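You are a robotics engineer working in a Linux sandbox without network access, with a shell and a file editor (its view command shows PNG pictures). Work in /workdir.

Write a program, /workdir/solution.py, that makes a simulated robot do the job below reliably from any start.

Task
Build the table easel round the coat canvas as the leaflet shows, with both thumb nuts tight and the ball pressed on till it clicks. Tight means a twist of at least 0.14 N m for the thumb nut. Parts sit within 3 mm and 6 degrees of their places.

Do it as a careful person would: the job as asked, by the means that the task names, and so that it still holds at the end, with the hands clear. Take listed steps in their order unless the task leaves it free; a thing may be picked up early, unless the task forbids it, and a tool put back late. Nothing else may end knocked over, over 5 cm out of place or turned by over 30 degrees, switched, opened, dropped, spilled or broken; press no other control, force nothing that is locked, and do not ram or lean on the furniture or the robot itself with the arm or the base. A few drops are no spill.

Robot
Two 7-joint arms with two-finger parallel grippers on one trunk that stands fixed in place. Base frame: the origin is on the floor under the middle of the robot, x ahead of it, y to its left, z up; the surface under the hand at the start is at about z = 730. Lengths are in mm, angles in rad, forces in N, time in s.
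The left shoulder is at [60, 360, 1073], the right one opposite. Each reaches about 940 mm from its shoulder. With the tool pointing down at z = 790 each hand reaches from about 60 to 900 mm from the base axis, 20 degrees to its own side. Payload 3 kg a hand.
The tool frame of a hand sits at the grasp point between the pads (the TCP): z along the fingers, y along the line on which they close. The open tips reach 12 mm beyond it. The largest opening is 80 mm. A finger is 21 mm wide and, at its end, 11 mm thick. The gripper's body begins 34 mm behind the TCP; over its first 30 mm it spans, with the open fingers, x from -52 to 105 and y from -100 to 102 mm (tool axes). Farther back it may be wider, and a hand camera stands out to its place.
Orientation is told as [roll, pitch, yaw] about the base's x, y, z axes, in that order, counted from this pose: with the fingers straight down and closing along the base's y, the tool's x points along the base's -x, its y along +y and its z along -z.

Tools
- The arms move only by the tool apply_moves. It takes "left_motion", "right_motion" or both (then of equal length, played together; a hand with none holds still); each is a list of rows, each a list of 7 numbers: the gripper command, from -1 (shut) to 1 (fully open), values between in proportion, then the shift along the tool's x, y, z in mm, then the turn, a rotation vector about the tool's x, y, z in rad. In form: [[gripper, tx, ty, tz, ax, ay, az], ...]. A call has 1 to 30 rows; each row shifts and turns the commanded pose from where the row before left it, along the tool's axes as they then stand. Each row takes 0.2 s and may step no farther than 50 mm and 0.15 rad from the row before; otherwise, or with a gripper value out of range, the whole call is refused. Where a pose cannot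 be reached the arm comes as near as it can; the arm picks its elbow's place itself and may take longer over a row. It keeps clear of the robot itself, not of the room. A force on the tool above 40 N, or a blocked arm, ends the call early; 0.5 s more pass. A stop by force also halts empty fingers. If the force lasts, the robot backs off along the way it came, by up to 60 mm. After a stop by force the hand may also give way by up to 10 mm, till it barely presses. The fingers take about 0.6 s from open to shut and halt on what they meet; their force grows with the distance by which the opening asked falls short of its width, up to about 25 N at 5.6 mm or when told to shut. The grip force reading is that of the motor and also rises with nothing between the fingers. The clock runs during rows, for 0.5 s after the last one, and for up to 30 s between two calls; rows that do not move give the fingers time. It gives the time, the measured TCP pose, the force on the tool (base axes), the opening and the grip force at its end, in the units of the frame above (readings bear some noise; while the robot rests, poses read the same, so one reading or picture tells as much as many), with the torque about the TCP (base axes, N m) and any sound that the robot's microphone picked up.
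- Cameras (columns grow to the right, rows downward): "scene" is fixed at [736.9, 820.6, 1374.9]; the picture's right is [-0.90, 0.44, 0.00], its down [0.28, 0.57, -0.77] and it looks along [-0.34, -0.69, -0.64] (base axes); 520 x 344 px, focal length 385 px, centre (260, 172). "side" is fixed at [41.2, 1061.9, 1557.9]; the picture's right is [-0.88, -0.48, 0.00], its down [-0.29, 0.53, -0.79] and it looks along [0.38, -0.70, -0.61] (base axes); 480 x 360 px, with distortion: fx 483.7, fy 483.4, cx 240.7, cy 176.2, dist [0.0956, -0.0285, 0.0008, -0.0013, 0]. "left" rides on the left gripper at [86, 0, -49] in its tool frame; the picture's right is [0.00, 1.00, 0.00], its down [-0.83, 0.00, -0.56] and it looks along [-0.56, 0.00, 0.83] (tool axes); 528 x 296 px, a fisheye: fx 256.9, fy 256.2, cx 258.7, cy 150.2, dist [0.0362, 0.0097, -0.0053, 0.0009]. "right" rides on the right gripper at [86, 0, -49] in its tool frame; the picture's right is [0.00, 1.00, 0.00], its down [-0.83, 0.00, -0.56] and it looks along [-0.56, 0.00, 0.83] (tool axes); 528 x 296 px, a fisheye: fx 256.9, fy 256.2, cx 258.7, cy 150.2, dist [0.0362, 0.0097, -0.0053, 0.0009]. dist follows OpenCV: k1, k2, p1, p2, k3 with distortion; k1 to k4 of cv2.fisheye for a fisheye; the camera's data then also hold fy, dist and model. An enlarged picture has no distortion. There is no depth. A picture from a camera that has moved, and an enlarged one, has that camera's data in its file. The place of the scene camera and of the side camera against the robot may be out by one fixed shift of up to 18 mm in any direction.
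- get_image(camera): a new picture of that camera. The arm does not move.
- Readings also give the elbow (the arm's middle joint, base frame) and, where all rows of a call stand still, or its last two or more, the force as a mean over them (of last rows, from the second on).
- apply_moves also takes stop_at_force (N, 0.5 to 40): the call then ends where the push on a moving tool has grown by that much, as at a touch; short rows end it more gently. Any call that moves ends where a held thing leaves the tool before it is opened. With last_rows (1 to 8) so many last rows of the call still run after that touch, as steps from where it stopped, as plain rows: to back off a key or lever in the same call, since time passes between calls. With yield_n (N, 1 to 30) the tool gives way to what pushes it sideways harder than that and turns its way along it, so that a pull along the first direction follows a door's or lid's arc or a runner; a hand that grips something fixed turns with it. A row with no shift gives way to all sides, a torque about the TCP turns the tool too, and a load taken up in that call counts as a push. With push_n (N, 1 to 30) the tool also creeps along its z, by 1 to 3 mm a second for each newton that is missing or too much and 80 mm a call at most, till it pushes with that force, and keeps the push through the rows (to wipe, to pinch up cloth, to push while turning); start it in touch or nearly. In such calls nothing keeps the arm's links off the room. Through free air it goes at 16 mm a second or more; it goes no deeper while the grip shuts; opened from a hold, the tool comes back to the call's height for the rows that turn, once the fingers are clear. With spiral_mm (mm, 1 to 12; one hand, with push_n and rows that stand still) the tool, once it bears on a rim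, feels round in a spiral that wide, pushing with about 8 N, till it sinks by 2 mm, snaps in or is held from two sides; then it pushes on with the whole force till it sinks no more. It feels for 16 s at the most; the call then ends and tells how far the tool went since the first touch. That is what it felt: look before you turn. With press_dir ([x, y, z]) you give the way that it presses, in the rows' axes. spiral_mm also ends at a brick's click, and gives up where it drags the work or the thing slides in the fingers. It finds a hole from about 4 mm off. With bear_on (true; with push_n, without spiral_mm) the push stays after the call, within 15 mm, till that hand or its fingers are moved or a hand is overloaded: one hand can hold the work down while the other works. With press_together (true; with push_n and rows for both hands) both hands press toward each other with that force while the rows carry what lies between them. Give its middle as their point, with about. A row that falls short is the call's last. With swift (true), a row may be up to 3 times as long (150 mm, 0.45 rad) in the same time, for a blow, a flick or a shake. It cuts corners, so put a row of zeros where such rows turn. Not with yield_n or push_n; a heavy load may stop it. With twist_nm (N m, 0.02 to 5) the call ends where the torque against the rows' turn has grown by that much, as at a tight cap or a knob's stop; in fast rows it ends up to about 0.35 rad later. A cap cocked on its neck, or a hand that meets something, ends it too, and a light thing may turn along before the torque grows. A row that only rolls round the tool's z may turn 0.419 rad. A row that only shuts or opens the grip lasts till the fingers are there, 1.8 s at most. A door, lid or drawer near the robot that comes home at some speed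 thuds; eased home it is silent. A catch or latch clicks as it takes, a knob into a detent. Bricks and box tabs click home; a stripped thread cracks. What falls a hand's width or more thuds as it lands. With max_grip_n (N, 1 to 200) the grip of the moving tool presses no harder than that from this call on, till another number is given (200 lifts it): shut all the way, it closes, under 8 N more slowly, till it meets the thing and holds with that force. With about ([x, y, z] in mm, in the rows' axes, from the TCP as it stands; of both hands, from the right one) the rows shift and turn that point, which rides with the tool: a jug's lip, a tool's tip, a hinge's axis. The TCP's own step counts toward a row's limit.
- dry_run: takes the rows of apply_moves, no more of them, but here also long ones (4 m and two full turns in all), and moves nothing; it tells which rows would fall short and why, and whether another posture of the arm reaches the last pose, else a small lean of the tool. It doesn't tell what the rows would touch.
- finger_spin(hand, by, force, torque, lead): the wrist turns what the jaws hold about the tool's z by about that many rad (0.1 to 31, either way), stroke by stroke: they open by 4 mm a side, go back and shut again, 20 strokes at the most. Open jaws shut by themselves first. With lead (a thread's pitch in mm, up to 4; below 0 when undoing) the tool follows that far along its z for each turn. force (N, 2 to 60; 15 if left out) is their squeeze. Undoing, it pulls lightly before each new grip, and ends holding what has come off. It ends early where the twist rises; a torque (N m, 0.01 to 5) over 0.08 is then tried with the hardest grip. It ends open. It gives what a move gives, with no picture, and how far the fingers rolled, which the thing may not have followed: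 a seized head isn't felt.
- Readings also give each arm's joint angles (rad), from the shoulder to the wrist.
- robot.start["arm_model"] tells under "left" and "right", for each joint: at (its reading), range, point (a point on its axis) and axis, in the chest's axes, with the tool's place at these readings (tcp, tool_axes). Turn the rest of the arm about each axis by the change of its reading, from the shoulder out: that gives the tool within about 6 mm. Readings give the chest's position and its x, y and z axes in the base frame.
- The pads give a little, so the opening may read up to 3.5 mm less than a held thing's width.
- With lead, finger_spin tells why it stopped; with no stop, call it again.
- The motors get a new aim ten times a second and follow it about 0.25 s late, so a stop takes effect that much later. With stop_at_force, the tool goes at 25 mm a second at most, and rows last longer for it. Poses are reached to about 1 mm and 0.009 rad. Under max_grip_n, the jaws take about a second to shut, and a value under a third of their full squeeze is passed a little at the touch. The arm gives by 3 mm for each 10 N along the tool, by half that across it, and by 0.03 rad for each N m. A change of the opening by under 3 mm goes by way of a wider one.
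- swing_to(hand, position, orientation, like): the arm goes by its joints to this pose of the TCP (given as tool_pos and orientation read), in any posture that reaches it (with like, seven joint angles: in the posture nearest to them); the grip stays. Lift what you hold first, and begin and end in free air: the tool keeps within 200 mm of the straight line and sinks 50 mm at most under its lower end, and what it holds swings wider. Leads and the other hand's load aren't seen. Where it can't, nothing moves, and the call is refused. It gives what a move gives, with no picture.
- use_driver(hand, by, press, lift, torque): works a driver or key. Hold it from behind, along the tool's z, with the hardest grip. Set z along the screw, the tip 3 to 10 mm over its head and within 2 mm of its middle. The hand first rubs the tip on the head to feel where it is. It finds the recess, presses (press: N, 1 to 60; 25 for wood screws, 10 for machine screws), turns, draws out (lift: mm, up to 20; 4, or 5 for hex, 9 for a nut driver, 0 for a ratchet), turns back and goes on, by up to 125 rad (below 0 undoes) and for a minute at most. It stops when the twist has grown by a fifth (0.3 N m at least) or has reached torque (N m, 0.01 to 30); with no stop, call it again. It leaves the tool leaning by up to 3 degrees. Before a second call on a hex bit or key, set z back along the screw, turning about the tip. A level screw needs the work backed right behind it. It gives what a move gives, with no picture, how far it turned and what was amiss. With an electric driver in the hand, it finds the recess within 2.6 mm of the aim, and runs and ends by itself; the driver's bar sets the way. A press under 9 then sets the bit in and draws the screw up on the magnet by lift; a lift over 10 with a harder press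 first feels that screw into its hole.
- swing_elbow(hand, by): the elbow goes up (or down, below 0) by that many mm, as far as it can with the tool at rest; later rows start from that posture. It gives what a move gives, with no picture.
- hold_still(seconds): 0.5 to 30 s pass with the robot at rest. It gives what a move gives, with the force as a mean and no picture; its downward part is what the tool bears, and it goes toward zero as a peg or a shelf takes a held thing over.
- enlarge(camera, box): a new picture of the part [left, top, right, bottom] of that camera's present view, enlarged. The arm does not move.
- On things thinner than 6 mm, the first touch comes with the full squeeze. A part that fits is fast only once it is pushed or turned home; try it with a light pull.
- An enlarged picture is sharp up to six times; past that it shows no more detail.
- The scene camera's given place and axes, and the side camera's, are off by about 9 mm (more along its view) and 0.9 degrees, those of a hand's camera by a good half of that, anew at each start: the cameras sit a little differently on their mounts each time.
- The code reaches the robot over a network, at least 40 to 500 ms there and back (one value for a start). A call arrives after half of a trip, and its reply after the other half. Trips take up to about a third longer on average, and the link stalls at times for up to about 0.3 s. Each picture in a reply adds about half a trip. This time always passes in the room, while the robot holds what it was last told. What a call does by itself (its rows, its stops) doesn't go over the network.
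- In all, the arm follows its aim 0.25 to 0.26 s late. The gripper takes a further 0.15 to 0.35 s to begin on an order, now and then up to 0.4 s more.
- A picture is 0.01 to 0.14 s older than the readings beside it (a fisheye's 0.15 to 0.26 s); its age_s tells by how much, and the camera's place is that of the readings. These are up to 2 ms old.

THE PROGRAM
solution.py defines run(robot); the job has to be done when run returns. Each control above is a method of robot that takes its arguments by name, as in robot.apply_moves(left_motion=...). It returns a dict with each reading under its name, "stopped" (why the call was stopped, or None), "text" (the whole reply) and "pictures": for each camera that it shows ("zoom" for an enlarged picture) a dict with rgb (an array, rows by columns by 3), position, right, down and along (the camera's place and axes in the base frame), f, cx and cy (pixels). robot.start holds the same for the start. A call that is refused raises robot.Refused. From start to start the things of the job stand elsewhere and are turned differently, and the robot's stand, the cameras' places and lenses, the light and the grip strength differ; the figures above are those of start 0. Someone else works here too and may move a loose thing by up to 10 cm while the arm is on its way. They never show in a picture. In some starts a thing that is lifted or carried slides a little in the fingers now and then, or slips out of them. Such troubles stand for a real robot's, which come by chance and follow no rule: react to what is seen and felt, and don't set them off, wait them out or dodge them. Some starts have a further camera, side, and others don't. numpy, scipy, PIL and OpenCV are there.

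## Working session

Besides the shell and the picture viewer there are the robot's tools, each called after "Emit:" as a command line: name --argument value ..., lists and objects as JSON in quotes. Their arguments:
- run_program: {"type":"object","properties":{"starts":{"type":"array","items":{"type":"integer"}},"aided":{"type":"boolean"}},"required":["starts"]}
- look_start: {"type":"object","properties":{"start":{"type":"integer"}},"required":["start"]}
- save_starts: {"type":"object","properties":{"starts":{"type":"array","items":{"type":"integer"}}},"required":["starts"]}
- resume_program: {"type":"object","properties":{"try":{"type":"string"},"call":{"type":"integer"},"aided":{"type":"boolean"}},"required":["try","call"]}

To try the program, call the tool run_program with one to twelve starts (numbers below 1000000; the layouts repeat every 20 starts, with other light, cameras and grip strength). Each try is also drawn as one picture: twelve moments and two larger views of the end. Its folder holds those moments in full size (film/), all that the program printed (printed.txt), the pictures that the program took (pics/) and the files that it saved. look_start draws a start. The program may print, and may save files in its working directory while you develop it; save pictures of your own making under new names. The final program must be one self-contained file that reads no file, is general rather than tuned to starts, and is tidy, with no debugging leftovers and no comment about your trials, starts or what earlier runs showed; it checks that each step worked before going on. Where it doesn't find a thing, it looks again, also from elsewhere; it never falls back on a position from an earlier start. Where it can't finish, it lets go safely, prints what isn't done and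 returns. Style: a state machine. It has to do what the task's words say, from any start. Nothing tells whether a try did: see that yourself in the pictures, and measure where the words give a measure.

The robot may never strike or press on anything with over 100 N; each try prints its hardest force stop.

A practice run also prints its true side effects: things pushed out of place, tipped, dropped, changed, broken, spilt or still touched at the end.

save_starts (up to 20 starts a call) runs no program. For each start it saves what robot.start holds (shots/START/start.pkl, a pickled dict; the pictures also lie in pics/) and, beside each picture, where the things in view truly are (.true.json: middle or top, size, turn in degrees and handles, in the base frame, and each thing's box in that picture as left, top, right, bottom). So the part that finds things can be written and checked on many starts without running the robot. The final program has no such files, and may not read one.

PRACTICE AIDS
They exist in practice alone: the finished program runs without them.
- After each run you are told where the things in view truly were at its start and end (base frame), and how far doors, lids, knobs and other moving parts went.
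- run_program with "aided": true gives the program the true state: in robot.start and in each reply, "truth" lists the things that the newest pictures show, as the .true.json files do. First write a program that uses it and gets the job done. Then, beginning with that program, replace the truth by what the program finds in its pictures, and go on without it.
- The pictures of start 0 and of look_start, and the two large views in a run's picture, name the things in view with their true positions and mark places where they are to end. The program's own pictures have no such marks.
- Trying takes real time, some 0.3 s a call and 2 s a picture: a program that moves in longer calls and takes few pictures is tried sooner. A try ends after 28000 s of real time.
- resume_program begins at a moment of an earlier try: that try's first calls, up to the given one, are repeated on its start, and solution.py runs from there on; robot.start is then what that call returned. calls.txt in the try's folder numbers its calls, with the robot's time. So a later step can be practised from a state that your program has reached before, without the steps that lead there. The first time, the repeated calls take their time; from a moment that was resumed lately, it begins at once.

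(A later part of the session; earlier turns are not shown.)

```bash
cd /workdir && cat src/c_vision.py
```

```text
# ---------------------------------------------------------------------------
# Pictures, and fitting a shape's edges to them
# ---------------------------------------------------------------------------

TONE = 64
CAMERA_ERROR = (6, 6, 6, 0.012, 0.012, 0.012)          # mm and rad, of a camera on its mount
VIEW_ERROR = (0.15, 0.15, 0.15, 0.0007, 0.0007, 0.0007)   # of one picture as a whole


class Camera:
    """How a hand's camera differs from what the robot states of it, and how well that is known."""

    def __init__(self):
        self.offset, self.known = np.eye(4), certainty(CAMERA_ERROR)


class View:
    """An undistorted picture with its camera's pose (x right, y down, z along)."""

    def __init__(self, picture, camera):
        self.rgb, self.camera = np.asarray(picture['rgb']), camera
        self.middle = np.array([picture['cx'], picture['cy']], float)
        self.given, self.f = camera_pose(picture), float(picture['f'])
        self.size = np.array(self.rgb.shape[1::-1])
        self.screens = []
        self._cache = {}
        self.correct()

    def correct(self, error=np.zeros(6)):
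        self.pose = self.given @ self.camera.offset @ frame(error[:3], rot(error[3:]))

    @property
    def eye(self):
        return self.pose[:3, 3]

    def project(self, points):
        q = (np.asarray(points, float) - self.eye) @ self.pose[:3, :3]
        return self.f * q[..., :2] / np.maximum(q[..., 2:], 1.0) + self.middle

    def project_sheet(self, points):
        """The same for an array of rows and columns, but faster."""
        K = np.array([[self.f, 0, self.middle[0]], [0, self.f, self.middle[1]], [0, 0, 1]])
        q = cv2.transform(points.astype(np.float32), K @ inv(self.pose)[:3])
        return q[..., :2] / np.maximum(q[..., 2:], 1)

    def ray(self, pixels):
        xy = (np.asarray(pixels, float) - self.middle) / self.f
        return np.concatenate([xy, np.ones_like(xy[..., :1])], -1) @ self.pose[:3, :3].T

    def at_height(self, pixels, z):
        ray = self.ray(pixels)
        return self.eye + ray * (z - self.eye[2]) / ray[..., 2:]

    def scale(self, point):
        """Pixels to the mm at a point."""
        return self.f / max((point - self.eye) @ self.pose[:3, 2], 20.0)

    def contains(self, pixels, margin=0):
        inside = (pixels >= margin) & (pixels <= self.size - 1 - margin)
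        return inside[..., 0] & inside[..., 1]

    def hidden(self, points, others=()):
        """Which points lie behind the hands or the other things."""
        return screened(self.eye, points, [*self.screens, *others])

    def tones(self, blur):
        """The picture smoothed, in steps of 1/TONE."""
        if blur not in self._cache:
            self._cache[blur] = cv2.GaussianBlur(TONE * self.rgb.astype(np.int16), (0, 0), blur)
        return self._cache[blur]


def screened(eye, points, solids):
    """Which points cannot be seen from eye for the solids, a list of (shape, pose)."""
    hidden = np.zeros(len(points), bool)
    rays = points - eye
    for shape, T in solids if len(points) else ():
        centre = apply(T, shape.centre) - eye
        s = np.clip(rays @ centre / (rays ** 2).sum(1), 0, 1)
        near = np.linalg.norm(s[:, None] * rays - centre, axis=1) < shape.radius
        if near.any():
            back = inv(T)
            hidden[near] |= shape.blocks(apply(back, eye), apply(back, points[near]))
    return hidden


def camera_pose(picture):
    axes = np.column_stack([picture['right'], picture['down'], picture['along']])
    u, _, vt = np.linalg.svd(axes.astype(float))
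    return frame(picture['position'], u @ vt)


def sample(image, pixels):
    pixels = pixels.astype(np.float32)
    return cv2.remap(image, pixels[..., 0], pixels[..., 1], cv2.INTER_LINEAR,
                     borderMode=cv2.BORDER_REPLICATE)


def visible_edges(shape, pose, view, others=()):
    """A shape's edge points in a view: in its own axes, as pixels, and their normals."""
    centre = apply(pose, shape.centre)
    if not view.contains(view.project(centre), -2 * shape.radius * view.scale(centre)):
        return np.zeros((0, 3)), np.zeros((0, 2)), np.zeros((0, 2))
    points, tangents = shape.edges(apply(inv(pose), view.eye))
    world = apply(pose, points)
    pixels = view.project(world)
    along = view.project(world + tangents @ pose[:3, :3].T) - pixels
    keep = view.contains(pixels, 3) & (np.linalg.norm(along, axis=1) > 0.25 * view.scale(pose[:3, 3]))
    keep[keep] = ~view.hidden(world[keep], others)
    along = unit(along[keep])
    return points[keep], pixels[keep], np.column_stack([-along[:, 1], along[:, 0]])


def nearest_edges(view, pixels, normals, reach):
    """Offset (pixels) and strength of the picture's edge across each point."""
    step = max(0.7, reach / 10)
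    k = np.arange(-np.ceil(reach / step) - 2, np.ceil(reach / step) + 3) * step
    image = view.tones(0.6 if step < 1 else 1.0 if step < 2 else 1.8)
    across = pixels[:, None] + k[None, :, None] * normals[:, None]
    along = max(1.5, step) * np.column_stack([normals[:, 1], -normals[:, 0]])[:, None]
    profile = sum(sample(image, across + s * along).astype(np.float32) for s in (-1, 0, 1)) / (3 * TONE) + 25
    change = (profile[:, 2:] - profile[:, :-2]) / cv2.blur(profile, (9, 1), borderType=cv2.BORDER_REPLICATE)[:, 1:-1]
    change = np.linalg.norm(2 * change - change.mean(2, keepdims=True), axis=2)     # colour counts above brightness
    left, mid, right = change[:, :-2], change[:, 1:-1], change[:, 2:]
    merit = np.sqrt(mid) * np.exp(-0.5 * (k[2:-2] / reach) ** 2) * ((mid >= left) & (mid >= right))
    rows, best = np.arange(len(pixels)), merit.argmax(1)
    a, b, c = left[rows, best], mid[rows, best], right[rows, best]
    offset = k[2:-2][best] + step * np.clip(0.5 * (c - a) / np.maximum(2 * b - a - c, 1e-6), -0.5, 0.5)
    return offset, np.where(merit[rows, best] > 0, np.clip((b - 0.025) / 0.15, 0, 1), 0)


def pixel_rates(view, world, normals):
    """How far each pixel moves along its normal for a shift of its point."""
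    q = (world - view.eye) @ view.pose[:3, :3]
    slope = -(normals * q[:, :2]).sum(1) / q[:, 2]
    return (view.f / q[:, 2:] * np.column_stack([normals, slope])) @ view.pose[:3, :3].T


def nudge(pose, centre, step):
    """Shift a pose by step[:3] and turn it about centre by step[3:]."""
    R = rot(step[3:])
    return frame(R @ (pose[:3, 3] - centre) + centre + step[:3], R @ pose[:3, :3])


def difference(shape, pose, other):
    """The nudge about a shape's centre that takes it from the other pose to this one."""
    return np.r_[apply(pose, shape.centre) - apply(other, shape.centre), rotvec(pose @ inv(other))]


def robust_step(J, residual, weight, spread, prior, drift):
    """Weighted least squares that pays little heed to outliers."""
    step = np.zeros(J.shape[1])
    for _ in range(4):
        w = weight / (1 + ((residual - J @ step) / spread) ** 2)
        step = np.linalg.solve((J.T * w) @ J + prior, (J.T * w) @ residual - prior @ drift)
    return step


def fit(shape, pose, views, reaches=(4, 2.5, 1.5, 1, 0.6, 0.6), sigma=(10, 10, 10, 0.3, 0.3, 0.3),
        others=()):
    """Move a pose till the shape's edges lie on those of the views.

    reaches: how far (mm) edges are sought in each round; sigma: how far the
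    pose is expected to be off along and about the three axes, or its certainty.
    """
    first = pose
    prior = sigma if np.ndim(sigma) == 2 else certainty(sigma)
    for reach in reaches:
        centre = apply(pose, shape.centre)
        J, residual, weight = [], [], []
        for view in views:
            points, pixels, normals = visible_edges(shape, pose, view, others)
            if len(points):
                scale = view.scale(centre)
                offset, strength = nearest_edges(view, pixels, normals, max(reach * scale, 1.5))
                world = apply(pose, points)
                rates = pixel_rates(view, world, normals) / scale
                J.append(np.hstack([rates, np.cross(world - centre, rates)]))
                residual.append(offset / scale)
                weight.append(strength / (0.3 ** 2 + scale ** -2))
        if not J:
            break
        pose = nudge(pose, centre, robust_step(np.vstack(J), np.concatenate(residual), np.concatenate(weight),
                                               0.35 * reach, prior, difference(shape, pose, first)))
    return pose


def agreement(shape, pose, views, others=(), within=0.5):
    """The share of a shape's visible edges that the views bear out, and their number."""
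    found = []
    for view in views:
        points, pixels, normals = visible_edges(shape, pose, view, others)
        if len(points):
            near = max(within * view.scale(apply(pose, shape.centre)), 1.2)
            offset, strength = nearest_edges(view, pixels, normals, 1.5 * near)
            found.append(np.sqrt(strength) * np.exp(-0.5 * (offset / near) ** 2))
    found = np.concatenate(found) if found else np.zeros(0)
    return found.sum() / (len(found) + 3), len(found)


def lever(offset):
    """Turns a nudge about one point into the same nudge about another, that lies at an offset from it."""
    A = np.eye(6)
    A[:3, 3:] = np.cross(offset, np.eye(3))
    return A


def certainty(sigma, thing=None, axes=None):
    """The weights of a pose's six errors, from how large they may be along and about some axes."""
    A = np.eye(6) if axes is None else np.kron(np.eye(2), axes[:3, :3].T) @ lever(axes[:3, 3] - thing.centre)
    return A.T @ np.diag(1 / np.square(sigma, dtype=float)) @ A


def best_fit(shape, starts, views, others, sigma, margin=0.0):
    """The best of the fits from several starting poses, and its agreement. The first has a head start of margin."""
    fits = [fit(shape, pose, views, (4, 3, 2, 1.5, 1), sigma, others) for pose in starts]
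    shares = np.array([agreement(shape, pose, views, others, 0.7)[0] for pose in fits])
    best = shares.argmax() if shares.max() > shares[0] + margin else 0
    return fits[best], shares[best]


# A thing is at about this place in its parent's axes (or in the base's, if that is None), with this certainty.
Tie = namedtuple('Tie', 'thing parent place weights')


def edge_equations(thing, view, reach, screens):
    """For each edge point of a thing: its rates for errors of the camera and of the thing, its miss and weight."""
    others = [(other.shape, other.pose) for other in screens if other is not thing]
    points, pixels, normals = visible_edges(thing.shape, thing.pose, view, others)
    if not len(points):
        return None
    world, scale, R = apply(thing.pose, points), view.scale(thing.centre), view.pose[:3, :3]
    offset, strength = nearest_edges(view, pixels, normals, max(reach * scale, 1.5))
    rates = pixel_rates(view, world, normals) / scale
    seeing = -np.hstack([rates @ R, np.cross(world - view.eye, rates) @ R])
    J = np.hstack([seeing, seeing, rates, np.cross(world - thing.centre, rates)])
    return J, offset / scale, strength / (0.8 ** 2 + scale ** -2)


def adjust(ties, views, reaches, screens):
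    """Fit the tied things, the cameras' mounts and each picture's own small error together."""
    things = list(dict.fromkeys(tie.thing for tie in ties))
    cameras = list(dict.fromkeys(view.camera for view in views))
    at = {key: np.arange(6 * i, 6 * i + 6) for i, key in enumerate([*cameras, *views, *things])}
    fixed = block_diag(*[camera.known for camera in cameras], *[certainty(VIEW_ERROR)] * len(views),
                       np.zeros((6 * len(things),) * 2))
    moved = np.zeros(len(fixed))
    for reach in reaches:
        prior, pull = fixed.copy(), -fixed @ moved
        for thing, parent, place, weights in ties:
            J = np.zeros((6, len(fixed)))
            J[:, at[thing]] = np.eye(6)
            if parent:
                J[:, at[parent]], place = -lever(thing.centre - parent.centre), parent.pose @ place
            prior += J.T @ weights @ J
            pull -= J.T @ weights @ difference(thing.shape, thing.pose, place)
        blocks = [(np.r_[at[view.camera], at[view], at[thing]], edge_equations(thing, view, reach, screens))
                  for view in views for thing in things]
        step = np.zeros(len(fixed))
        for _ in range(4):
            H, g = prior.copy(), pull.copy()
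            for columns, (J, miss, weight) in (block for block in blocks if block[1]):
                weighted = J.T * (weight / (1 + ((miss - J @ step[columns]) / (0.4 * reach)) ** 2))
                H[np.ix_(columns, columns)] += weighted @ J
                g[columns] += weighted @ miss
            step = np.linalg.solve(H, g)
        moved += step
        for camera in cameras:
            camera.offset = camera.offset @ frame(step[at[camera]][:3], rot(step[at[camera]][3:]))
        for view in views:
            view.correct(moved[at[view]])
        for thing in things:
            thing.pose = nudge(thing.pose, thing.centre, step[at[thing]])
    spread = np.linalg.inv(H)
    for camera in cameras:
        camera.known = np.linalg.inv(spread[np.ix_(at[camera], at[camera])])


def calibrate(things, views, reaches):
    """Find anew how the cameras sit on the hands, from pictures of the mat and of things that rest on it."""
    mat, ties = things[0], []
    for view in views:
        view.camera.known = certainty(CAMERA_ERROR)
    for thing in things:
        tilt = 1e-5 if thing.kind in ('mat', 'box') else 0.03
        ties.append(Tie(thing, None, thing.pose, certainty((20, 20, 20, tilt, tilt, 0.1))))
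        if thing.kind == 'box':
            place = inv(mat.pose) @ thing.pose
            ties.append(Tie(thing, mat, shifted(place, -place[2, 3] * Z), certainty((99, 99, 0.1, 9, 9, 9))))
    adjust(ties, views, reaches, [thing for thing in things if thing.kind == 'box'])
```

```bash
cd /workdir && cat src/d_arms.py src/e_world.py
```

```text
# ---------------------------------------------------------------------------
# The arms: their reach, their outline, and their commands
# ---------------------------------------------------------------------------

SIDES = ('left', 'right')
TOOL_DOWN = np.diag([-1.0, 1.0, -1.0])
MOUNT = frame((86.2, 0, -48.6), tool_frame((0, 0, 0), (-0.5636, 0, 0.8260), (-0.8260, 0, -0.5636))[:3, :3])
LENS = (257.0, np.array([258.7, 150.2]), np.array([528, 296]))    # focal length, centre, size
FINGER_TIP, FINGER_HALF = 12.0, 10.5


class Trouble(Exception):
    """A step did not work out."""


class Refusal(Trouble):
    """The robot would not carry out a command."""


@functools.lru_cache(maxsize=None)
def hand_boxes(opening):
    """The hand as boxes in tool axes: middles and half sizes. The first eight are the fingers."""
    spans = [((-FINGER_HALF, FINGER_HALF), sorted((side * (opening / 2 + inner), side * (opening / 2 + outer))), z)
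             for side in (-1, 1)
             for inner, outer, z in ((0, 11, (0, FINGER_TIP)), (0, 14, (-9, 0)), (3, 19, (-20, -9)),
                                     (5, 25, (-36, -20)))]
    spans += [((-32, 30.5), (-101, 102), (-112, -34)), ((-44, 44), (-92, 92), (-152, -110)),     # body and wrist
              ((-52, -30), (-18, 18), (-83, -45)), ((-39, -30), (-27, 27), (-83, -45))]
    spans += [(x, (-half, half), z) for x, half, z in (                                           # the camera
        ((30, 40), 6, (-100, -70)), ((30, 45), 11, (-112, -81)), ((40, 62), 6, (-93, -76)), ((62, 80), 11, (-88, -68)),
        ((84, 97), 14, (-84, -50)), ((73, 103), 14, (-82, -59)), ((74, 109), 14, (-76, -67)))]
    spans = np.array(spans, float)
    return spans.mean(2), (spans[..., 1] - spans[..., 0]) / 2


def box_corners(middles, halves):
    signs = np.array(list(itertools.product((-1, 1), repeat=3)))
    return middles[:, None] + signs * halves[:, None]


def box_distance(points, middles, halves):
    """Each point's distance from the nearest of the boxes; below 0 inside."""
    points, middles, halves = (np.asarray(a.T, np.float32, 'C') for a in (points, middles, halves))
    out = np.abs(points[:, None] - middles[..., None]) - halves[..., None]
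    return (np.sqrt((np.maximum(out, 0) ** 2).sum(0)) + np.minimum(out.max(0), 0)).min(0)


@functools.lru_cache(maxsize=None)
def hand_shape(opening):
    shape = Shape()
    for corners in box_corners(*hand_boxes(opening)):
        shape.solid(corners)
    return shape.done(spacing=7.0)


@functools.lru_cache(maxsize=None)
def finger_shape(opening):
    """The fingers, a little enlarged, as they screen the hand's own camera."""
    shape = Shape()
    middles, halves = hand_boxes(opening)
    for corners in box_corners(middles[:8], halves[:8] + (0, 1, 0)):
        shape.solid(corners)
    return shape.done(spacing=30.0)


class Chain:
    """One arm's joints, for many postures at a time."""

    def __init__(self, model, chest):
        self.at = np.array(model['at'])
        self.low, self.high = np.array(model['range']).T
        self.points = apply(chest, model['point'])
        self.axes = unit(model['axis']) @ chest[:3, :3].T
        self.tool = chest @ frame(model['tcp'], np.array(model['tool_axes']).T)
        self.skews = np.array([np.cross(np.eye(3), a) for a in self.axes])

    def forward(self, q):
        """Tool poses, and the points and axes of the joints."""
        q = np.atleast_2d(q) - self.at
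        R, t = np.tile(np.eye(3), (len(q), 1, 1)), np.zeros((len(q), 3))
        points, axes = [], []
        for angle, point, axis, K in zip(q.T, self.points, self.axes, self.skews):
            points.append(R @ point + t)
            axes.append(R @ axis)
            R = R @ (np.eye(3) + np.sin(angle)[:, None, None] * K
                     + (1 - np.cos(angle))[:, None, None] * (K @ K))
            t = points[-1] - R @ point
        T = np.tile(np.eye(4), (len(q), 1, 1))
        T[:, :3, :3], T[:, :3, 3] = R @ self.tool[:3, :3], R @ self.tool[:3, 3] + t
        return T, np.stack(points, 1), np.stack(axes, 1)

    def _guess(self, targets):
        """An elbow-up posture that faces each target, with the hand rolled to suit."""
        q = np.tile([0, 0.1, 0, 1.9, 0, 1.1, -0.8], (len(targets), 1))
        out = targets[:, :3, 3] - 200 * targets[:, :3, 2] - self.points[0]
        q[:, 0] = np.arctan2(out[:, 1], out[:, 0]) * np.sign(self.axes[0, 2])
        T, _, axes = self.forward(q)
        D = T[:, :3, :3].transpose(0, 2, 1) @ targets[:, :3, :3]
        roll = np.arctan2(D[:, 1, 0] - D[:, 0, 1], D[:, 0, 0] + D[:, 1, 1])
        q[:, 6] += roll * np.sign((axes[:, 6] * T[:, :3, 2]).sum(1))
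        q[:, 6] = (q[:, 6] + np.pi) % (2 * np.pi) - np.pi
        return q

    def solve(self, targets, start=None):
        """Joint angles for the poses, and how much strain each means (inf: out of reach)."""
        targets = np.reshape(targets, (-1, 4, 4))
        q = self._guess(targets) if start is None else np.array(np.broadcast_to(start, (len(targets), 7)))
        middle, half = (self.high + self.low) / 2, (self.high - self.low) / 2
        for i in range(40):
            q = np.clip(q, self.low + 0.03, self.high - 0.03)
            T, points, axes = self.forward(q)
            error = np.hstack([(targets[:, :3, 3] - T[:, :3, 3]) / 300, Rotation.from_matrix(
                targets[:, :3, :3] @ T[:, :3, :3].transpose(0, 2, 1)).as_rotvec()])
            size = np.linalg.norm(error, axis=1)
            if i == 39 or (i > 15 and size.max() < 1e-3):
                break
            J = np.concatenate([np.cross(axes, T[:, None, :3, 3] - points) / 300, axes], 2)
            pull = -(0.15 * q * [0, 0, 1, 0, 0.15, 0, 0] + 0.3 * ((q - middle) / half) ** 15) * (i < 28)
            wanted = error / np.maximum(1, size / 0.4)[:, None] - np.einsum('nji,nj->ni', J, pull)
            damped = J.transpose(0, 2, 1) @ J + 0.002 * np.eye(6)
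            q = q + pull + (J @ np.linalg.solve(damped, wanted[..., None]))[..., 0]
        room = np.minimum(q - self.low, self.high - q)
        strain = ((np.maximum(0, 1 - room / 0.35) ** 2).sum(1) * 3 + 0.25 * q[:, 2] ** 2 + 0.08 * q[:, 4] ** 2
                  + 6 * np.maximum(0, 0.95 - q[:, 3]) ** 2 + 2 * np.maximum(0, 0.35 - q[:, 5]) ** 2)
        return q, np.where(size < 2e-3, strain, np.inf)

    def links(self, q):
        """Balls that cover the arm up to the hand: middles and radii."""
        T, points, _ = self.forward(q)
        shoulder, bend, elbow, wrist, last = points[0, [1, 2, 3, 4, 6]]
        back = T[0, :3, 2]
        pieces = [(shoulder, bend, 5, 75), (elbow, wrist, 10, 62),
                  (wrist, last - 112 * back, 4, 52), (last - 112 * back, last - 45 * back, 4, 47)]
        middles = np.vstack([np.linspace(a, b, n) for a, b, n, _ in pieces])
        return middles, np.concatenate([np.full(n, r) for _, _, n, r in pieces])


class Arm:
    """One arm with its gripper and camera."""

    def __init__(self, rig, side):
        self.rig, self.side = rig, side
        self.outward = Y if side == 'left' else -Y
        self.chain = Chain(rig.start['arm_model'][side],
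                           frame(rig.start['chest position'], np.array(rig.start['chest axes']).T))
        self.camera = Camera()
        self.held, self.grasp = None, None    # the part in the fingers, and the tool's pose in its axes
        self.width = 0.0                      # of the part, where it is held
        self.read(rig.start)
        self.aim = self.pose                  # the commanded pose
        self.grip = 1.0

    def read(self, reply):
        R = Rotation.from_euler('xyz', reply[self.side + '_orientation']).as_matrix() @ TOOL_DOWN
        self.pose = frame(reply[self.side + '_tool_pos'], R)
        self.q = np.array(reply[self.side + '_joint angles'])
        self.force = np.array(reply[self.side + '_ft_force'])
        self.opening = reply[self.side + '_opening']
        if self.held:
            self.held.pose = self.pose @ inv(self.grasp)

    def rows(self, poses, pace):
        rows, last = [], self.aim
        for pose in poses:
            distance, angle = gap(last, pose)
            n, first = int(np.ceil(max(distance / pace, angle / min(0.008 * pace, 0.14), 1e-6))), last
            for i in range(n):
                following = between(first, pose, (i + 1) / n)
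                step, last = inv(last) @ following, following
                rows.append([self.grip, *map(float, step[:3, 3]), *map(float, rotvec(step))])
        return rows

    def send(self, rows, **options):
        """Play rows, and keep track of the commanded pose."""
        reply = self.rig.call('apply_moves', **{self.side + '_motion': rows}, **options)
        start, stopped = self.aim, reply['stopped']
        for row in rows:
            self.aim = self.aim @ frame(row[1:4], rot(row[4:]))
        if stopped and "row's line" in stopped:
            line = self.aim[:3, 3] - start[:3, 3]
            self.aim = between(start, self.aim, (self.pose[:3, 3] - start[:3, 3]) @ line / (line @ line + 1e-9))
        elif stopped:
            self.aim = self.pose
        self.check_hold()
        return reply

    def follow(self, poses, pace, **options):
        """Play poses one after the other; gives why the arm stopped early, or None."""
        rows = self.rows(poses, pace)
        for i in range(0, len(rows), 30):
            stopped = self.send(rows[i:i + 30], **options)['stopped']
            if stopped:
                return stopped
        return None

    def move(self, *poses, pace=8.0):
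        """Go along straight lines through free air."""
        stopped = self.follow(poses, pace)
        distance, angle = gap(self.pose, self.aim)
        if stopped or distance > 8 or angle > 0.05:
            self.aim = self.pose
            raise Trouble(f'the {self.side} arm did not get there: {stopped or "it fell short"}')

    def feel(self, pose, force, pace=5.0):
        """Go slowly and straight to a pose; tells whether a push of that force ended it first."""
        return bool(self.follow([pose], pace, stop_at_force=force))

    def swing(self, pose, posture):
        """Go through free air by the joints, so that the elbow ends where it is meant to."""
        angles = Rotation.from_matrix(pose[:3, :3] @ TOOL_DOWN).as_euler('xyz')
        reply = self.rig.call('swing_to', hand=self.side, position=pose[:3, 3].tolist(),
                              orientation=angles.tolist(), like=posture.tolist())
        self.aim = pose
        if reply['stopped'] or gap(self.pose, pose)[0] > 6:
            self.aim = self.pose
            self.check_hold()
            raise Trouble(f'the {self.side} arm was stopped: {reply["stopped"]}')
        self.check_hold()

    def check_hold(self):
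        if self.held and self.opening < self.width - 7:
            kind, self.held = self.held.kind, None
            raise Trouble(f'the {kind} slipped out of the fingers')

    def set_opening(self, width, **options):
        self.grip = float(np.clip(width / 40 - 1, -1, 1))
        self.send([[self.grip, 0, 0, 0, 0, 0, 0]], **options)

    def picture(self, point, size):
        """An enlarged picture of about size mm round a point."""
        self.rig.come_to_rest()
        focal, centre, frame_size = LENS
        q = apply(inv(self.pose @ MOUNT @ self.camera.offset), point)
        off = max(np.hypot(q[0], q[1]), 1e-6)
        angle = np.arctan2(off, q[2])
        middle = centre + focal * angle * (1 + 0.036 * angle ** 2) * q[:2] / off
        half = float(np.clip(focal * np.arctan(size / 2 / np.linalg.norm(q)), 30, 147))
        middle = np.clip(middle, half, frame_size - half)
        box = [int(v) for v in (*(middle - half), *(middle + half))]
        picture = self.rig.robot.enlarge(camera=self.side, box=box)['pictures']['zoom']
        view = View(picture, self.camera)
        self.pose = view.given @ inv(MOUNT)
        if self.held:
            self.held.pose = self.pose @ inv(self.grasp)
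        view.screens = [((finger_shape if arm is self else hand_shape)(round(arm.opening)), arm.pose)
                        for arm in self.rig.arms]
        return view


class Rig:
    """Both arms, kept up to date with each reply of the robot."""

    def __init__(self, robot):
        self.robot, self.start = robot, robot.start
        self.arms = [Arm(self, side) for side in SIDES]
        self.resting = True
        self.heard = ''                       # all that the robot has told since this was last cleared

    def other(self, arm):
        return self.arms[arm is self.arms[0]]

    def call(self, tool, **arguments):
        try:
            reply = getattr(self.robot, tool)(**arguments)
        except self.robot.Refused as refusal:
            raise Refusal(f'{tool} was refused: {refusal}') from None
        for arm in self.arms:
            arm.read(reply)
        self.resting = tool == 'hold_still'
        self.heard += reply['text']
        return reply

    def come_to_rest(self):
        """Pictures are older than their readings, so the arms must have stood for a moment."""
        if not self.resting:
            self.call('hold_still', seconds=0.6)
# ---------------------------------------------------------------------------
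# What stands where, and how an arm gets about between it
# ---------------------------------------------------------------------------

TABLE_HEIGHT = 730.0
FAR = 40.0                 # clearances are not told apart beyond this


class Thing:
    """Something in the room, with its best known pose."""

    def __init__(self, kind, pose):
        self.kind, self.pose = kind, pose
        self.built_in = kind in ('mat', 'room', 'leaflet', 'box')

    @property
    def shape(self):
        return SHAPES[self.kind]

    @property
    def centre(self):
        return apply(self.pose, self.shape.centre)


class World:
    """The table with all that has been found on it."""

    def __init__(self):
        self.things = []
        self.mat = None

    def floor(self, points):
        """The height of the mat or the table under the points."""
        points = np.asarray(points, float)
        if not self.mat:
            return np.full(points.shape[:-1], TABLE_HEIGHT + MAT_THICKNESS)
        off_mat = (np.abs(apply(inv(self.mat.pose), points)[..., :2]) > MAT_HALF).any(-1)
        return self.mat.pose[2, 3] - MAT_THICKNESS * off_mat

    def lift(self, shape, pose):
        """How high a thing is over the mat or the table."""
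        points = apply(pose, shape.cloud)
        return (points[:, 2] - self.floor(points)).min()

    def on_table(self, points):
        local = apply(inv(self.mat.pose), points)[..., :2]
        return ((local > TABLE[0] + 2) & (local < TABLE[1] - 2)).all(-1)

    def add(self, kind, pose):
        self.things.append(Thing(kind, pose))
        return self.things[-1]

    def loose(self):
        return [thing for thing in self.things if not thing.built_in]

    def solids(self, *but):
        return [(thing.shape, thing.pose) for thing in self.things if thing not in but]


class Space:
    """What one arm has to keep clear of: the things, and the other arm as it is and at the poses ahead of it."""

    def __init__(self, world, arm, but=(), ahead=(), alone=False, around=None):
        self.world, self.arm = world, arm
        other = arm.rig.other(arm)
        solids = world.solids(arm.held, *but)
        self.balls, self.radii = np.zeros((0, 3)), np.zeros(0)
        if not alone:
            solids += [(hand_shape(round(other.opening)), pose) for pose in (other.pose, *ahead)]
            postures = [other.q, *(other.chain.solve(np.array(ahead), other.q)[0] if ahead else ())]
            self.balls, self.radii = map(np.concatenate, zip(*map(other.chain.links, postures)))
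        self.cloud = np.vstack([np.zeros((1, 3))] + [apply(T, shape.cloud) for shape, T in solids])
        self.tree = cKDTree(self.cloud, balanced_tree=False)
        if around:
            self.cloud = self.cloud[np.linalg.norm(self.cloud - around[0], axis=1) < around[1]]

    def height(self, poses, opening):
        """How far the hand's lowest point is over the table, for one pose or many."""
        corners = box_corners(*hand_boxes(round(opening))).reshape(-1, 3)
        corners = corners @ np.swapaxes(poses[..., :3, :3], -1, -2) + poses[..., None, :3, 3]
        return (corners[..., 2] - self.world.floor(corners)).min(-1)

    def hand(self, pose, opening, far=FAR):
        """The hand's distance from all but the table."""
        boxes, back = hand_boxes(round(opening)), inv(pose)
        x, y, z = near = (back[:3, :3] @ self.cloud.T + back[:3, 3:]).astype(np.float32)
        slab = (np.abs(x) < 44 + far) & (np.abs(y) < 102 + far) | (np.abs(x - 29) < 81 + far) & (np.abs(y) < 18 + far)
        fingers = (np.abs(x) < FINGER_HALF + far) & (np.abs(y) < opening / 2 + 25 + far) & (z < FINGER_TIP + far)
        near = near[:, (z > -152 - far) & (slab & (z < far - 35) | fingers)]
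        return min(box_distance(near.T, *boxes).min(initial=far),
                   (box_distance(apply(back, self.balls), *boxes) - self.radii).min(initial=far))

    def load(self, shape, pose):
        """A carried part's distance from other things, and its height over the table."""
        points = apply(pose, shape.cloud[::1 + len(shape.cloud) // 250])
        distance = min(self.tree.query(points, distance_upper_bound=FAR)[0].min(), FAR)
        return distance, (points[:, 2] - self.world.floor(points)).min()

    def links(self, q, arm):
        """An arm's distance from everything."""
        balls, radii = arm.chain.links(q)
        apart = np.linalg.norm(balls[:, None] - self.balls, axis=2) - radii[:, None] - self.radii
        return min((self.tree.query(balls, distance_upper_bound=120)[0] - radii).min(), apart.min(initial=FAR),
                   (balls[:, 2] - radii - self.world.floor(balls)).min())

    def room(self, pose, q):
        """Distance from things and height over the table, of the arm as it is loaded now."""
        arm = self.arm
        room = np.array([min(self.hand(pose, arm.opening), self.links(q, arm)), self.height(pose, arm.opening)])
        if arm.held:
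            room = np.minimum(room, self.load(arm.held.shape, pose @ inv(arm.grasp)))
        return room


def joint_path(arm, postures):
    """Tool poses and postures, close together, along straight moves of the joints."""
    chain, steps = arm.chain, [postures[0]]
    for a, b in zip(postures, postures[1:]):
        probe = chain.forward(np.linspace(a, b, 9))[0]
        size = max(max(d / 38, angle / 0.125) for d, angle in map(gap, probe, probe[1:]))
        steps += list(np.linspace(a, b, int(8 * size) + 2)[1:])
    return chain.forward(np.array(steps))[0], steps


def legs(arm, a, b):
    """Postures from a on to b, between which the tool's way is nearly straight."""
    points = arm.chain.forward(np.linspace(a, b, 9))[0][:, :3, 3]
    bulge = np.linalg.norm(points - np.linspace(points[0], points[-1], 9), axis=1).max()
    if bulge < 110 and points[:, 2].min() > points[[0, -1], 2].min() - 25:
        return [b]
    return legs(arm, a, (a + b) / 2) + legs(arm, (a + b) / 2, b)


def routes(arm, goal):
    """Lists of poses to go by on the way to goal, the plainest first."""
    start, shoulder = arm.pose, arm.chain.points[1]
    yield []

    def raised(pose, height, inward=0.0):
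        offset = inward * unit((shoulder - pose[:3, 3]) * (1, 1, 0))
        return shifted(pose, offset + max(height - pose[2, 3], 0) * Z)

    low, high = sorted((start[2, 3], goal[2, 3]))
    heights = sorted({high, high + 50, *(h for h in (900, 980, 1060, 1130, 1200) if h > high + 80)})
    for height in heights:
        yield [raised(start, height), raised(goal, height)]
        for inward in (90, 200):
            yield [raised(start, height, inward), raised(goal, height, inward)]
    for height, back in itertools.product(heights[1:], (60, 130)):
        out, into = start @ frame(-back * Z), goal @ frame(-back * Z)
        yield [out, raised(out, height, back), raised(into, height, back), into]
    rest = rest_pose(arm)
    for lift in (0, 60, 140):
        yield [shifted(start, lift * Z), rest, shifted(goal, lift * Z)]


def rest_pose(arm):
    return frame((340, 0, TABLE_HEIGHT + 420) + 450 * arm.outward, TOOL_DOWN)


def plan_travel(world, arm, goal):
    """The postures to go by on a clear way to goal, or None."""
    space = Space(world, arm)
    (last,), (strain,) = arm.chain.solve(goal)
    if np.isinf(strain):
        return None
    ends = [(pose, space.room(pose, q)) for pose, q in ((arm.pose, arm.q), (goal, last))]

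    def clear(pose, q, wanted):
        for end, room in ends:
            distance, angle = gap(end, pose)
            wanted = np.minimum(wanted, room - 2 + 0.2 * max(distance - 20, 0))
        return (space.room(pose, q) >= wanted).all()

    for wanted in ((30, 65), (14, 45)):
        for route in routes(arm, goal):
            postures = [arm.q, last]
            if route:
                starts = [arm.q if 2 * i < len(route) else last for i in range(len(route))]
                between_them, strains = arm.chain.solve(np.array(route), np.array(starts))
                if strains.max() > strain + 3:
                    continue
                postures = [arm.q, *between_them, last]
            poses, steps = joint_path(arm, postures)
            order = np.argsort(np.arange(len(poses)) % 4, kind='stable')
            if all(clear(poses[i], steps[i], np.array(wanted)) for i in order):
                return [q for a, b in zip(postures, postures[1:]) for q in legs(arm, a, b)]
    return None


def travel(world, arm, goal, way=None):
    """Take the hand to a pose through free air."""
    distance, angle = gap(arm.pose, goal)
    if distance < 2 and angle < 0.015:
        return
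    way = way or plan_travel(world, arm, goal)
    if not way:
        raise Trouble(f'the {arm.side} arm finds no clear way')
    for posture in way[:-1]:
        if np.abs(posture - arm.q).max() > 0.05:
            arm.swing(arm.chain.forward(posture)[0][0], posture)
    arm.swing(goal, way[-1])


def try_travel(world, arm, goal):
    """Tells whether there was a clear way to a pose, and the robot took it."""
    way = plan_travel(world, arm, goal)
    try:
        if way:
            travel(world, arm, goal, way)
    except Refusal:
        return False
    return bool(way)


def park(world, arm):
    travel(world, arm, rest_pose(arm))


@functools.lru_cache(maxsize=None)
def view_stations(elevations):
    """Camera poses at unit distance that look at the origin."""
    stations = []
    for elevation, azimuth, roll in itertools.product(elevations, range(0, 360, 24), (-35, 0, 35)):
        a, e = azimuth * DEG, elevation * DEG
        along = np.array([np.cos(a) * np.cos(e), np.sin(a) * np.cos(e), -np.sin(e)])
        aside = np.clip((elevation - 56) * 0.4, -5, 12) * DEG
        stations.append(tool_frame(-along, along, Z) @ turn(roll * DEG * Z) @ turn(-aside * X))
    return np.array(stations)


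def go_and_see(world, arm, points, distance, dislike, but=(), ahead=(), elevations=(84, 68, 54, 41, 29)):
    """Take the hand's camera to where it sees the points well; tells whether it got there.

    dislike gives a cost for each direction from the points to the camera.
    """
    middle, stations = points.mean(0), view_stations(elevations)
    space, other = Space(world, arm, ahead=ahead), arm.rig.other(arm)
    screens = [*world.solids(*but), (hand_shape(round(other.opening)), other.pose)]
    good = []
    for stretch in (1.0, 1.4, 1.9, 2.5):
        if len(good) > 3 and 1.2 * (stretch - 1) > sorted(good, key=lambda entry: entry[0])[1][0] - 0.2:
            break
        cameras = stations.copy()
        cameras[:, :3, 3] = middle + distance * stretch * stations[:, :3, 3]
        poses = cameras @ inv(MOUNT @ arm.camera.offset)
        postures, strains = arm.chain.solve(poses)
        costs = strains + dislike(stations[:, :3, 3]) + 1.2 * (stretch - 1) + 0.12 * np.abs(postures - arm.q).max(1)
        for i in np.argsort(costs):
            if np.isinf(costs[i]) or (len(good) > 5 and costs[i] > sorted(cost for cost, _ in good)[3]):
                break
            if (space.room(poses[i], postures[i]) > (28, 55)).all():
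                good.append((costs[i] + 4 * screened(cameras[i, :3, 3], points, screens).mean(), poses[i]))
    return any(try_travel(world, arm, pose) for _, pose in sorted(good, key=lambda entry: entry[0])[:10])
```

```bash
cd /workdir && cat src/g_scout.py src/i_steps.py src/j_handling.py
```

```text
# ---------------------------------------------------------------------------
# Looking about with the hands' cameras
# ---------------------------------------------------------------------------

LOOSE = ('upright', 'upright', 'peg', 'peg', 'ledge', 'rail', 'nut', 'nut', 'mast', 'clamp', 'ball',
         'drawer', 'pot', 'brush')
CANVAS_STAND = frame((130, -275, 0))                   # on the mat
# Where the cameras stand over the mat, for each hand.
STATIONS = (((-240, 170), (-10, 170), (-130, -40)), ((-240, -300), (-10, -310), (-130, -140)))


def direction(azimuth, elevation):
    """From a thing toward a viewer; azimuth 0 is the robot's side of it (degrees)."""
    a, e = azimuth * DEG, elevation * DEG
    return np.array([-np.cos(a) * np.cos(e), np.sin(a) * np.cos(e), np.sin(e)])


def outline_points(thing):
    return apply(thing.pose, thing.shape.cloud[::1 + len(thing.shape.cloud) // 40])


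class Scout:
    """Finds the things on the table and keeps their poses up to date."""

    def __init__(self, rig, world):
        self.rig, self.world = rig, world
        self.box = None
        self.sweeps = 0

    def take_turn(self, arm):
        """Send the other arm out of the way."""
        park(self.world, self.rig.other(arm))
        return arm

    def nearer_arm(self, point):
        return min(self.rig.arms, key=lambda arm: np.linalg.norm(arm.chain.points[1] - point))

    def first_look(self):
        """Find the mat from high up."""
        world, views = self.world, []
        for arm in self.rig.arms:
            arm.move(shifted(arm.pose, 60 * Z), pace=20)
        for ahead, aside in ((400, 260), (500, 340), (300, 200)):
            for arm in self.rig.arms[::-1]:
                travel(world, arm, frame((ahead, 0, TABLE_HEIGHT + 500) + aside * arm.outward, TOOL_DOWN)
                       @ turn(0.1 * Y))
            for arm, y in itertools.product(self.rig.arms, (-260, 260)):
                views.append(arm.picture(arm.pose[:3, 3] * (1, 1, 0) + (220, y, TABLE_HEIGHT), 900))
            pose = find_mat(views)
            if pose is not None:
                world.mat = world.add('mat', pose)
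                world.add('room', pose)
                return views
        raise Trouble('the work mat is not in sight')

    def sweep(self):
        """Pictures of the whole table, from other places each time."""
        views, phase = [], 2.4 * self.sweeps
        stray = 70 * min(self.sweeps, 1) * np.array([np.cos(phase), np.sin(phase)])
        self.sweeps += 1
        for arm, stations in zip(self.rig.arms, STATIONS):
            self.take_turn(arm)
            for station in stations:
                pose = frame(apply(self.world.mat.pose, (*(station + stray), 400)) + 86 * X, TOOL_DOWN) @ turn(0.12 * Y)
                inward = unit((arm.chain.points[1] - pose[:3, 3]) * (1, 1, 0))
                choices = [shifted(pose, d * inward) for d in range(0, 400, 15)]
                pose = choices[np.argmin(np.maximum(arm.chain.solve(np.array(choices))[1], 1.0))]
                if try_travel(self.world, arm, pose):
                    views += [arm.picture(pose[:3, 3] + (50, y, -400), 470) for y in (-170, 170)]
        return views

    def table_area(self):
        return apply(self.world.mat.pose, (70, -110, 0)), (300, 560)

    def find_fixed(self, views):
        """The leaflet, the canvas and the box."""
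        world, mat = self.world, self.world.mat.pose
        leaflet = find_print('leaflet', views, mat @ frame((240, 0, -MAT_THICKNESS)), (72, 150, 21))[1]
        canvas = self.find_canvas(views, mat @ CANVAS_STAND)
        known = [(SHAPES['leaflet'], leaflet)] + [(SHAPES['canvas'], canvas)] * (canvas is not None)
        found = find_parts(world, ['box'], views, known, *self.table_area())
        if canvas is None or not found:
            return False
        world.add('leaflet', leaflet)
        world.add('canvas', canvas)
        self.box = world.add('box', level(found[0][1]))
        return True

    @staticmethod
    def find_canvas(views, expected):
        for reach in ((6, 6, 0), (126, 126, 45)):
            score, pose = find_print('canvas', views, expected, reach)
            if score > 0.5:
                return pose
        return None

    def box_views(self, arm):
        """Pictures of the box from all round, which tell how the camera sits on the hand."""
        views = []
        for azimuth, elevation in ((-60, 50), (0, 30), (60, 50), (0, 84)):
            wish = direction(azimuth, elevation)
            if go_and_see(self.world, arm, outline_points(self.box), 270,
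                          lambda directions: 3 * np.linalg.norm(directions - wish, axis=1), but=[self.box]):
                views.append(arm.picture(self.box.centre, 290))
        return views

    def survey(self):
        """Find everything, and calibrate the cameras on it."""
        world = self.world
        first, views = self.first_look(), []
        for _ in range(3):
            views += self.sweep()
            calibrate([world.mat], views, (16, 12, 10, 8, 6, 4, 3, 2))
            for view in first:
                view.correct()
            if self.find_fixed(views + first):
                break
        else:
            raise Trouble('the box or the canvas is not in sight')
        for arm in self.rig.arms[::-1]:
            views += self.box_views(self.take_turn(arm))
        calibrate([world.mat, self.box], views, (10, 8, 6, 5, 4, 3, 3, 2, 2, 1.5))
        self.add_found(views, *self.table_area())
        sturdy = [part for part in world.loose() if MATERIAL.get(part.kind) == 'beech']
        calibrate([world.mat, self.box, *sturdy], views, (3, 2, 2, 1.5, 1, 1))
        self.search_blind_spots(views)

    def known(self, *but):
        """The solids that hide or explain parts of a picture."""
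        return [(thing.shape, thing.pose) for thing in self.world.things
                if thing not in but and thing.kind not in ('mat', 'room')]

    def missing(self):
        return list((Counter(LOOSE) - Counter(thing.kind for thing in self.world.things)).elements())

    def add_found(self, views, middle, half):
        for kind, pose in find_parts(self.world, self.missing(), views, self.known(), middle, half):
            self.world.add(kind, pose)

    def search_blind_spots(self, views):
        """While parts are missing, look at the places that the views show worst."""
        world, (middle, half) = self.world, self.table_area()
        spots = middle + [(x, y, 0) for x in range(-half[0], half[0], 20) for y in range(-half[1], half[1], 20)]
        reach = np.min([np.linalg.norm(spots - arm.chain.points[1], axis=1) for arm in self.rig.arms], 0)
        spots = spots[world.on_table(spots) & (reach < 900)] + 6 * Z
        spots = spots[~screened(middle + 1e5 * Z, spots, self.known())]
        shown = np.linalg.norm(spots - self.box.centre, axis=1) / 400
        for _ in range(4):
            if not self.missing():
                return
            for view in views:
                seen = view.contains(view.project(spots), 10) & ~view.hidden(spots, self.known())
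                shown += seen * unit(view.eye - spots)[:, 2] ** 2
            patch = np.linalg.norm(spots - spots[shown.argmin()], axis=1) < 80
            shown[patch] += 1.5
            views = self.look_round(spots[patch], 300, 260)
            self.add_found(views, spots[patch].mean(0), (130, 130))

    def look_round(self, points, size, distance, but=()):
        """Two pictures of some points, from well separated directions if the hand gets there."""
        views, middle = [], points.mean(0)
        arm = self.take_turn(self.nearer_arm(middle))

        def dislike(directions):
            cost = 0.4 * np.abs(directions[:, 2] - (0.9 if views else 0.62))
            return cost + sum(5 * np.maximum(directions @ unit(view.eye - middle) - 0.62, 0) for view in views)

        for _ in range(2):
            if go_and_see(self.world, arm, points, distance, dislike, but, elevations=(84, 68, 54, 41)):
                views.append(arm.picture(middle, size))
        return views

    def inspect(self, part):
        """Look closely at a loose part and renew its pose; gives the views, or None if it is gone."""
        radius = part.shape.radius
        views = self.look_round(outline_points(part), 2 * radius + 50, max(170, 2.6 * radius), [part])
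        if part.kind == 'canvas':
            pose = self.find_canvas(views, part.pose)
            found = [] if pose is None else [('canvas', pose)]
        else:
            kinds = ['peg', 'nut'] if MATERIAL[part.kind] == 'brass' else [part.kind]
            others = self.known(part)
            found = [(kind, lay_flat(self.world, kind, pose, views, others)) for kind, pose in
                     find_parts(self.world, kinds, views, others, part.centre, (radius + 30,) * 2, part)]
        if not found:
            return None
        before = part.centre
        part.kind, part.pose = found[0]
        return views if np.linalg.norm(part.centre - before) < 15 else self.inspect(part)

    def look_for(self, part):
        """Forget where a part was, and search round that place."""
        self.world.things.remove(part)
        middle = np.r_[part.centre[:2], self.world.floor(part.centre)]
        patch = middle + [(x, y, 10) for x in range(-90, 91, 45) for y in range(-90, 91, 45)]
        self.add_found(self.look_round(patch, 420, 330), middle, (190, 190))

    def find(self, kind, near):
        """A loose part of a kind, freshly seen, with the views of it."""
        for _ in range(6):
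            parts = [part for part in self.world.loose() if part.kind == kind]
            if not parts:
                views = self.sweep()
                self.add_found(views, *self.table_area())
                self.search_blind_spots(views)
                continue
            part = min(parts, key=lambda part: np.linalg.norm(part.centre - near))
            views = self.inspect(part)
            if not views:
                self.look_for(part)
            elif part.kind == kind:
                return part, views
        raise Trouble(f'no {kind} is in sight')
# ---------------------------------------------------------------------------
# The leaflet's steps
# ---------------------------------------------------------------------------

SOCKET_DEPTH, MAST_DEPTH = 20.0, 13.0
LEDGE_LEVEL = PEG_HOLE + 6.35
RAIL_TOP = SHOULDER + 18
HOVER = 16.0               # how far from its hole a part waits while it is lined up


def on_easel(x, y, z, R=None):
    """A pose in the box's axes; x, y and z count along the leaning easel, from between the uprights' feet."""
    return SOCKETS @ frame((x, y, z - SOCKET_DEPTH), R)


# place: the part's pose in the box's axes; on: the earlier steps' parts that it fits to;
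# way: its offsets from that place, in its own axes, from where it enters outward.
Step = namedtuple('Step', 'name kind place on way')
SIDE_Y = {'right': -POST_Y, 'left': POST_Y}
UPRIGHTS = ['right upright', 'left upright']
STEPS = [
    *[Step(f'{side} upright', 'upright', on_easel(0, y, 0), ['box'], [SOCKET_DEPTH * Z]) for side, y in SIDE_Y.items()],
    *[Step(f'{side} peg', 'peg', on_easel(PEG_PIN - 7, y, PEG_HOLE, swing(Z, -X)), [f'{side} upright'], [PEG_PIN * Z])
      for side, y in SIDE_Y.items()],
    Step('ledge', 'ledge', on_easel(0, 0, LEDGE_LEVEL), UPRIGHTS, [(SHOULDER - LEDGE_LEVEL) * Z, (166 - LEDGE_LEVEL) * Z]),
    Step('head rail', 'rail', on_easel(0, 0, SHOULDER), UPRIGHTS, [28 * Z]),
    *[Step(f'{side} thumb nut', 'nut', on_easel(0, y, RAIL_TOP), [f'{side} upright'], [10 * Z])
      for side, y in SIDE_Y.items()],
    Step('mast', 'mast', on_easel(0, 0, RAIL_TOP - MAST_DEPTH), ['head rail'], [MAST_DEPTH * Z]),
    Step('canvas', 'canvas', on_easel(-22.5, 0, LEDGE_LEVEL + 12), ['ledge'], [5 * Z, 11 * Z, 11 * Z - 8 * X]),
    Step('clamp', 'clamp', on_easel(0, 0, LEDGE_LEVEL + 162), ['mast'], [28 * Z, 38 * Z]),
    Step('ball', 'ball', on_easel(0, 0, RAIL_TOP - MAST_DEPTH + 88), ['mast'], [10 * Z]),
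    Step('drawer', 'drawer', frame((-77.5, 0, SLOT_Z[0] + 0.5)), ['box'], [-118.5 * X]),
    Step('pot', 'pot', frame((*RING, DECK)), ['box'], [6 * Z]),
    Step('brush', 'brush', frame((CLIP_X, 24.4, DECK + 14)), ['box'], [7 * Z])]
TIPS = {'drawer': 118.5 * X}                           # the end that goes in first, if not the origin
# How far short of its place the hand may let a part go, if not at the place itself.
LET_GO = {'peg': (0, 4, 8), 'ledge': (9, 14), 'drawer': (62, 75), 'brush': (0, 2, 4, 6)}
# How hard a part is pushed home (N). Harder level pushes would slide the box.
PUSH_FORCE = {'peg': 3.0, 'drawer': 3.5, 'nut': 3.0, 'canvas': 4.0, 'clamp': 4.0, 'pot': 4.0, 'ball': 30.0}
LEDGE_CANT = 3 * DEG       # the ledge goes onto one upright before the other
NUT_LEAD, NUT_TWIST = 1.0, 0.2
PLACES = {'box': np.eye(4), **{step.name: step.place for step in STEPS}}


def offsets_in(step):
    """A part's offsets from its place: where the hand may let it go, and on out to where it waits."""
    offsets = [short * unit(step.way[0]) for short in LET_GO.get(step.kind, (0,))]
    stops = [offsets[-1], *step.way]
    stops.append(stops[-1] + HOVER * unit(stops[-1] - stops[-2]))
    for a, b in zip(stops, stops[1:]):
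        offsets += list(np.linspace(a, b, int(np.linalg.norm(b - a) / 18) + 2)[1:])
    return offsets


def along_thread(grip):
    return grip.pose[2, 2] < -0.996 and np.hypot(*grip.pose[:2, 3]) < 4


def easel_berth(world, rig, part, step, place):
    """Where a step's part is built in. A nut has to be held along its thread."""
    return Berth(world, rig, part, [place @ frame(offset) for offset in offsets_in(step)], (10, 6),
                 len(LET_GO.get(step.kind, (0,))), lambda grip: step.kind != 'nut' or along_thread(grip))
# ---------------------------------------------------------------------------
# Taking hold and letting go
# ---------------------------------------------------------------------------

def grasp(arm, part, tool, grip):
    """Bring the open fingers straight up to a pose round a part, and shut them on it."""
    if (arm.feel(tool @ frame(-12 * Z), 5) or arm.feel(tool, 5, pace=2.5)) and gap(arm.pose, tool)[0] > 3.5:
        raise Trouble('the fingers met something on their way')
    arm.set_opening(0)
    note('closed', arm.opening, p6(inv(tool) @ arm.pose), arm.force)  # dev
    if abs(arm.opening + 1 - grip.width) > 3.5:
        raise Trouble(f'the fingers did not shut on the {part.kind} as they should')
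    arm.held, arm.width = part, grip.width
    arm.grasp = grip.pose @ frame(apply(inv(tool), arm.pose[:3, 3]) * (1, 0, 1))


def back_out(world, arm):
    """Draw the hand straight back till it is clear."""
    space = Space(world, arm)
    for distance in range(int(STROKE), 150, 20):
        if space.hand(arm.aim @ frame(-distance * Z), arm.opening) > 15:
            break
    else:
        distance = STROKE
    arm.move(arm.aim @ frame(-distance * Z))


def release(world, arm, opening):
    arm.held = None
    arm.set_opening(opening)
    note('released', arm.force, arm.opening)  # dev
    back_out(world, arm)


def get_clear(world, arm):
    """Open an idle hand that has shut on something, and take it away from what it is close to."""
    if arm.grip == -1 and arm.opening > 2:
        arm.set_opening(arm.opening + 10)
    space = Space(world, arm)
    if min(space.hand(arm.pose, arm.opening), space.height(arm.pose, arm.opening) - 15) < 12:
        back_out(world, arm)
```

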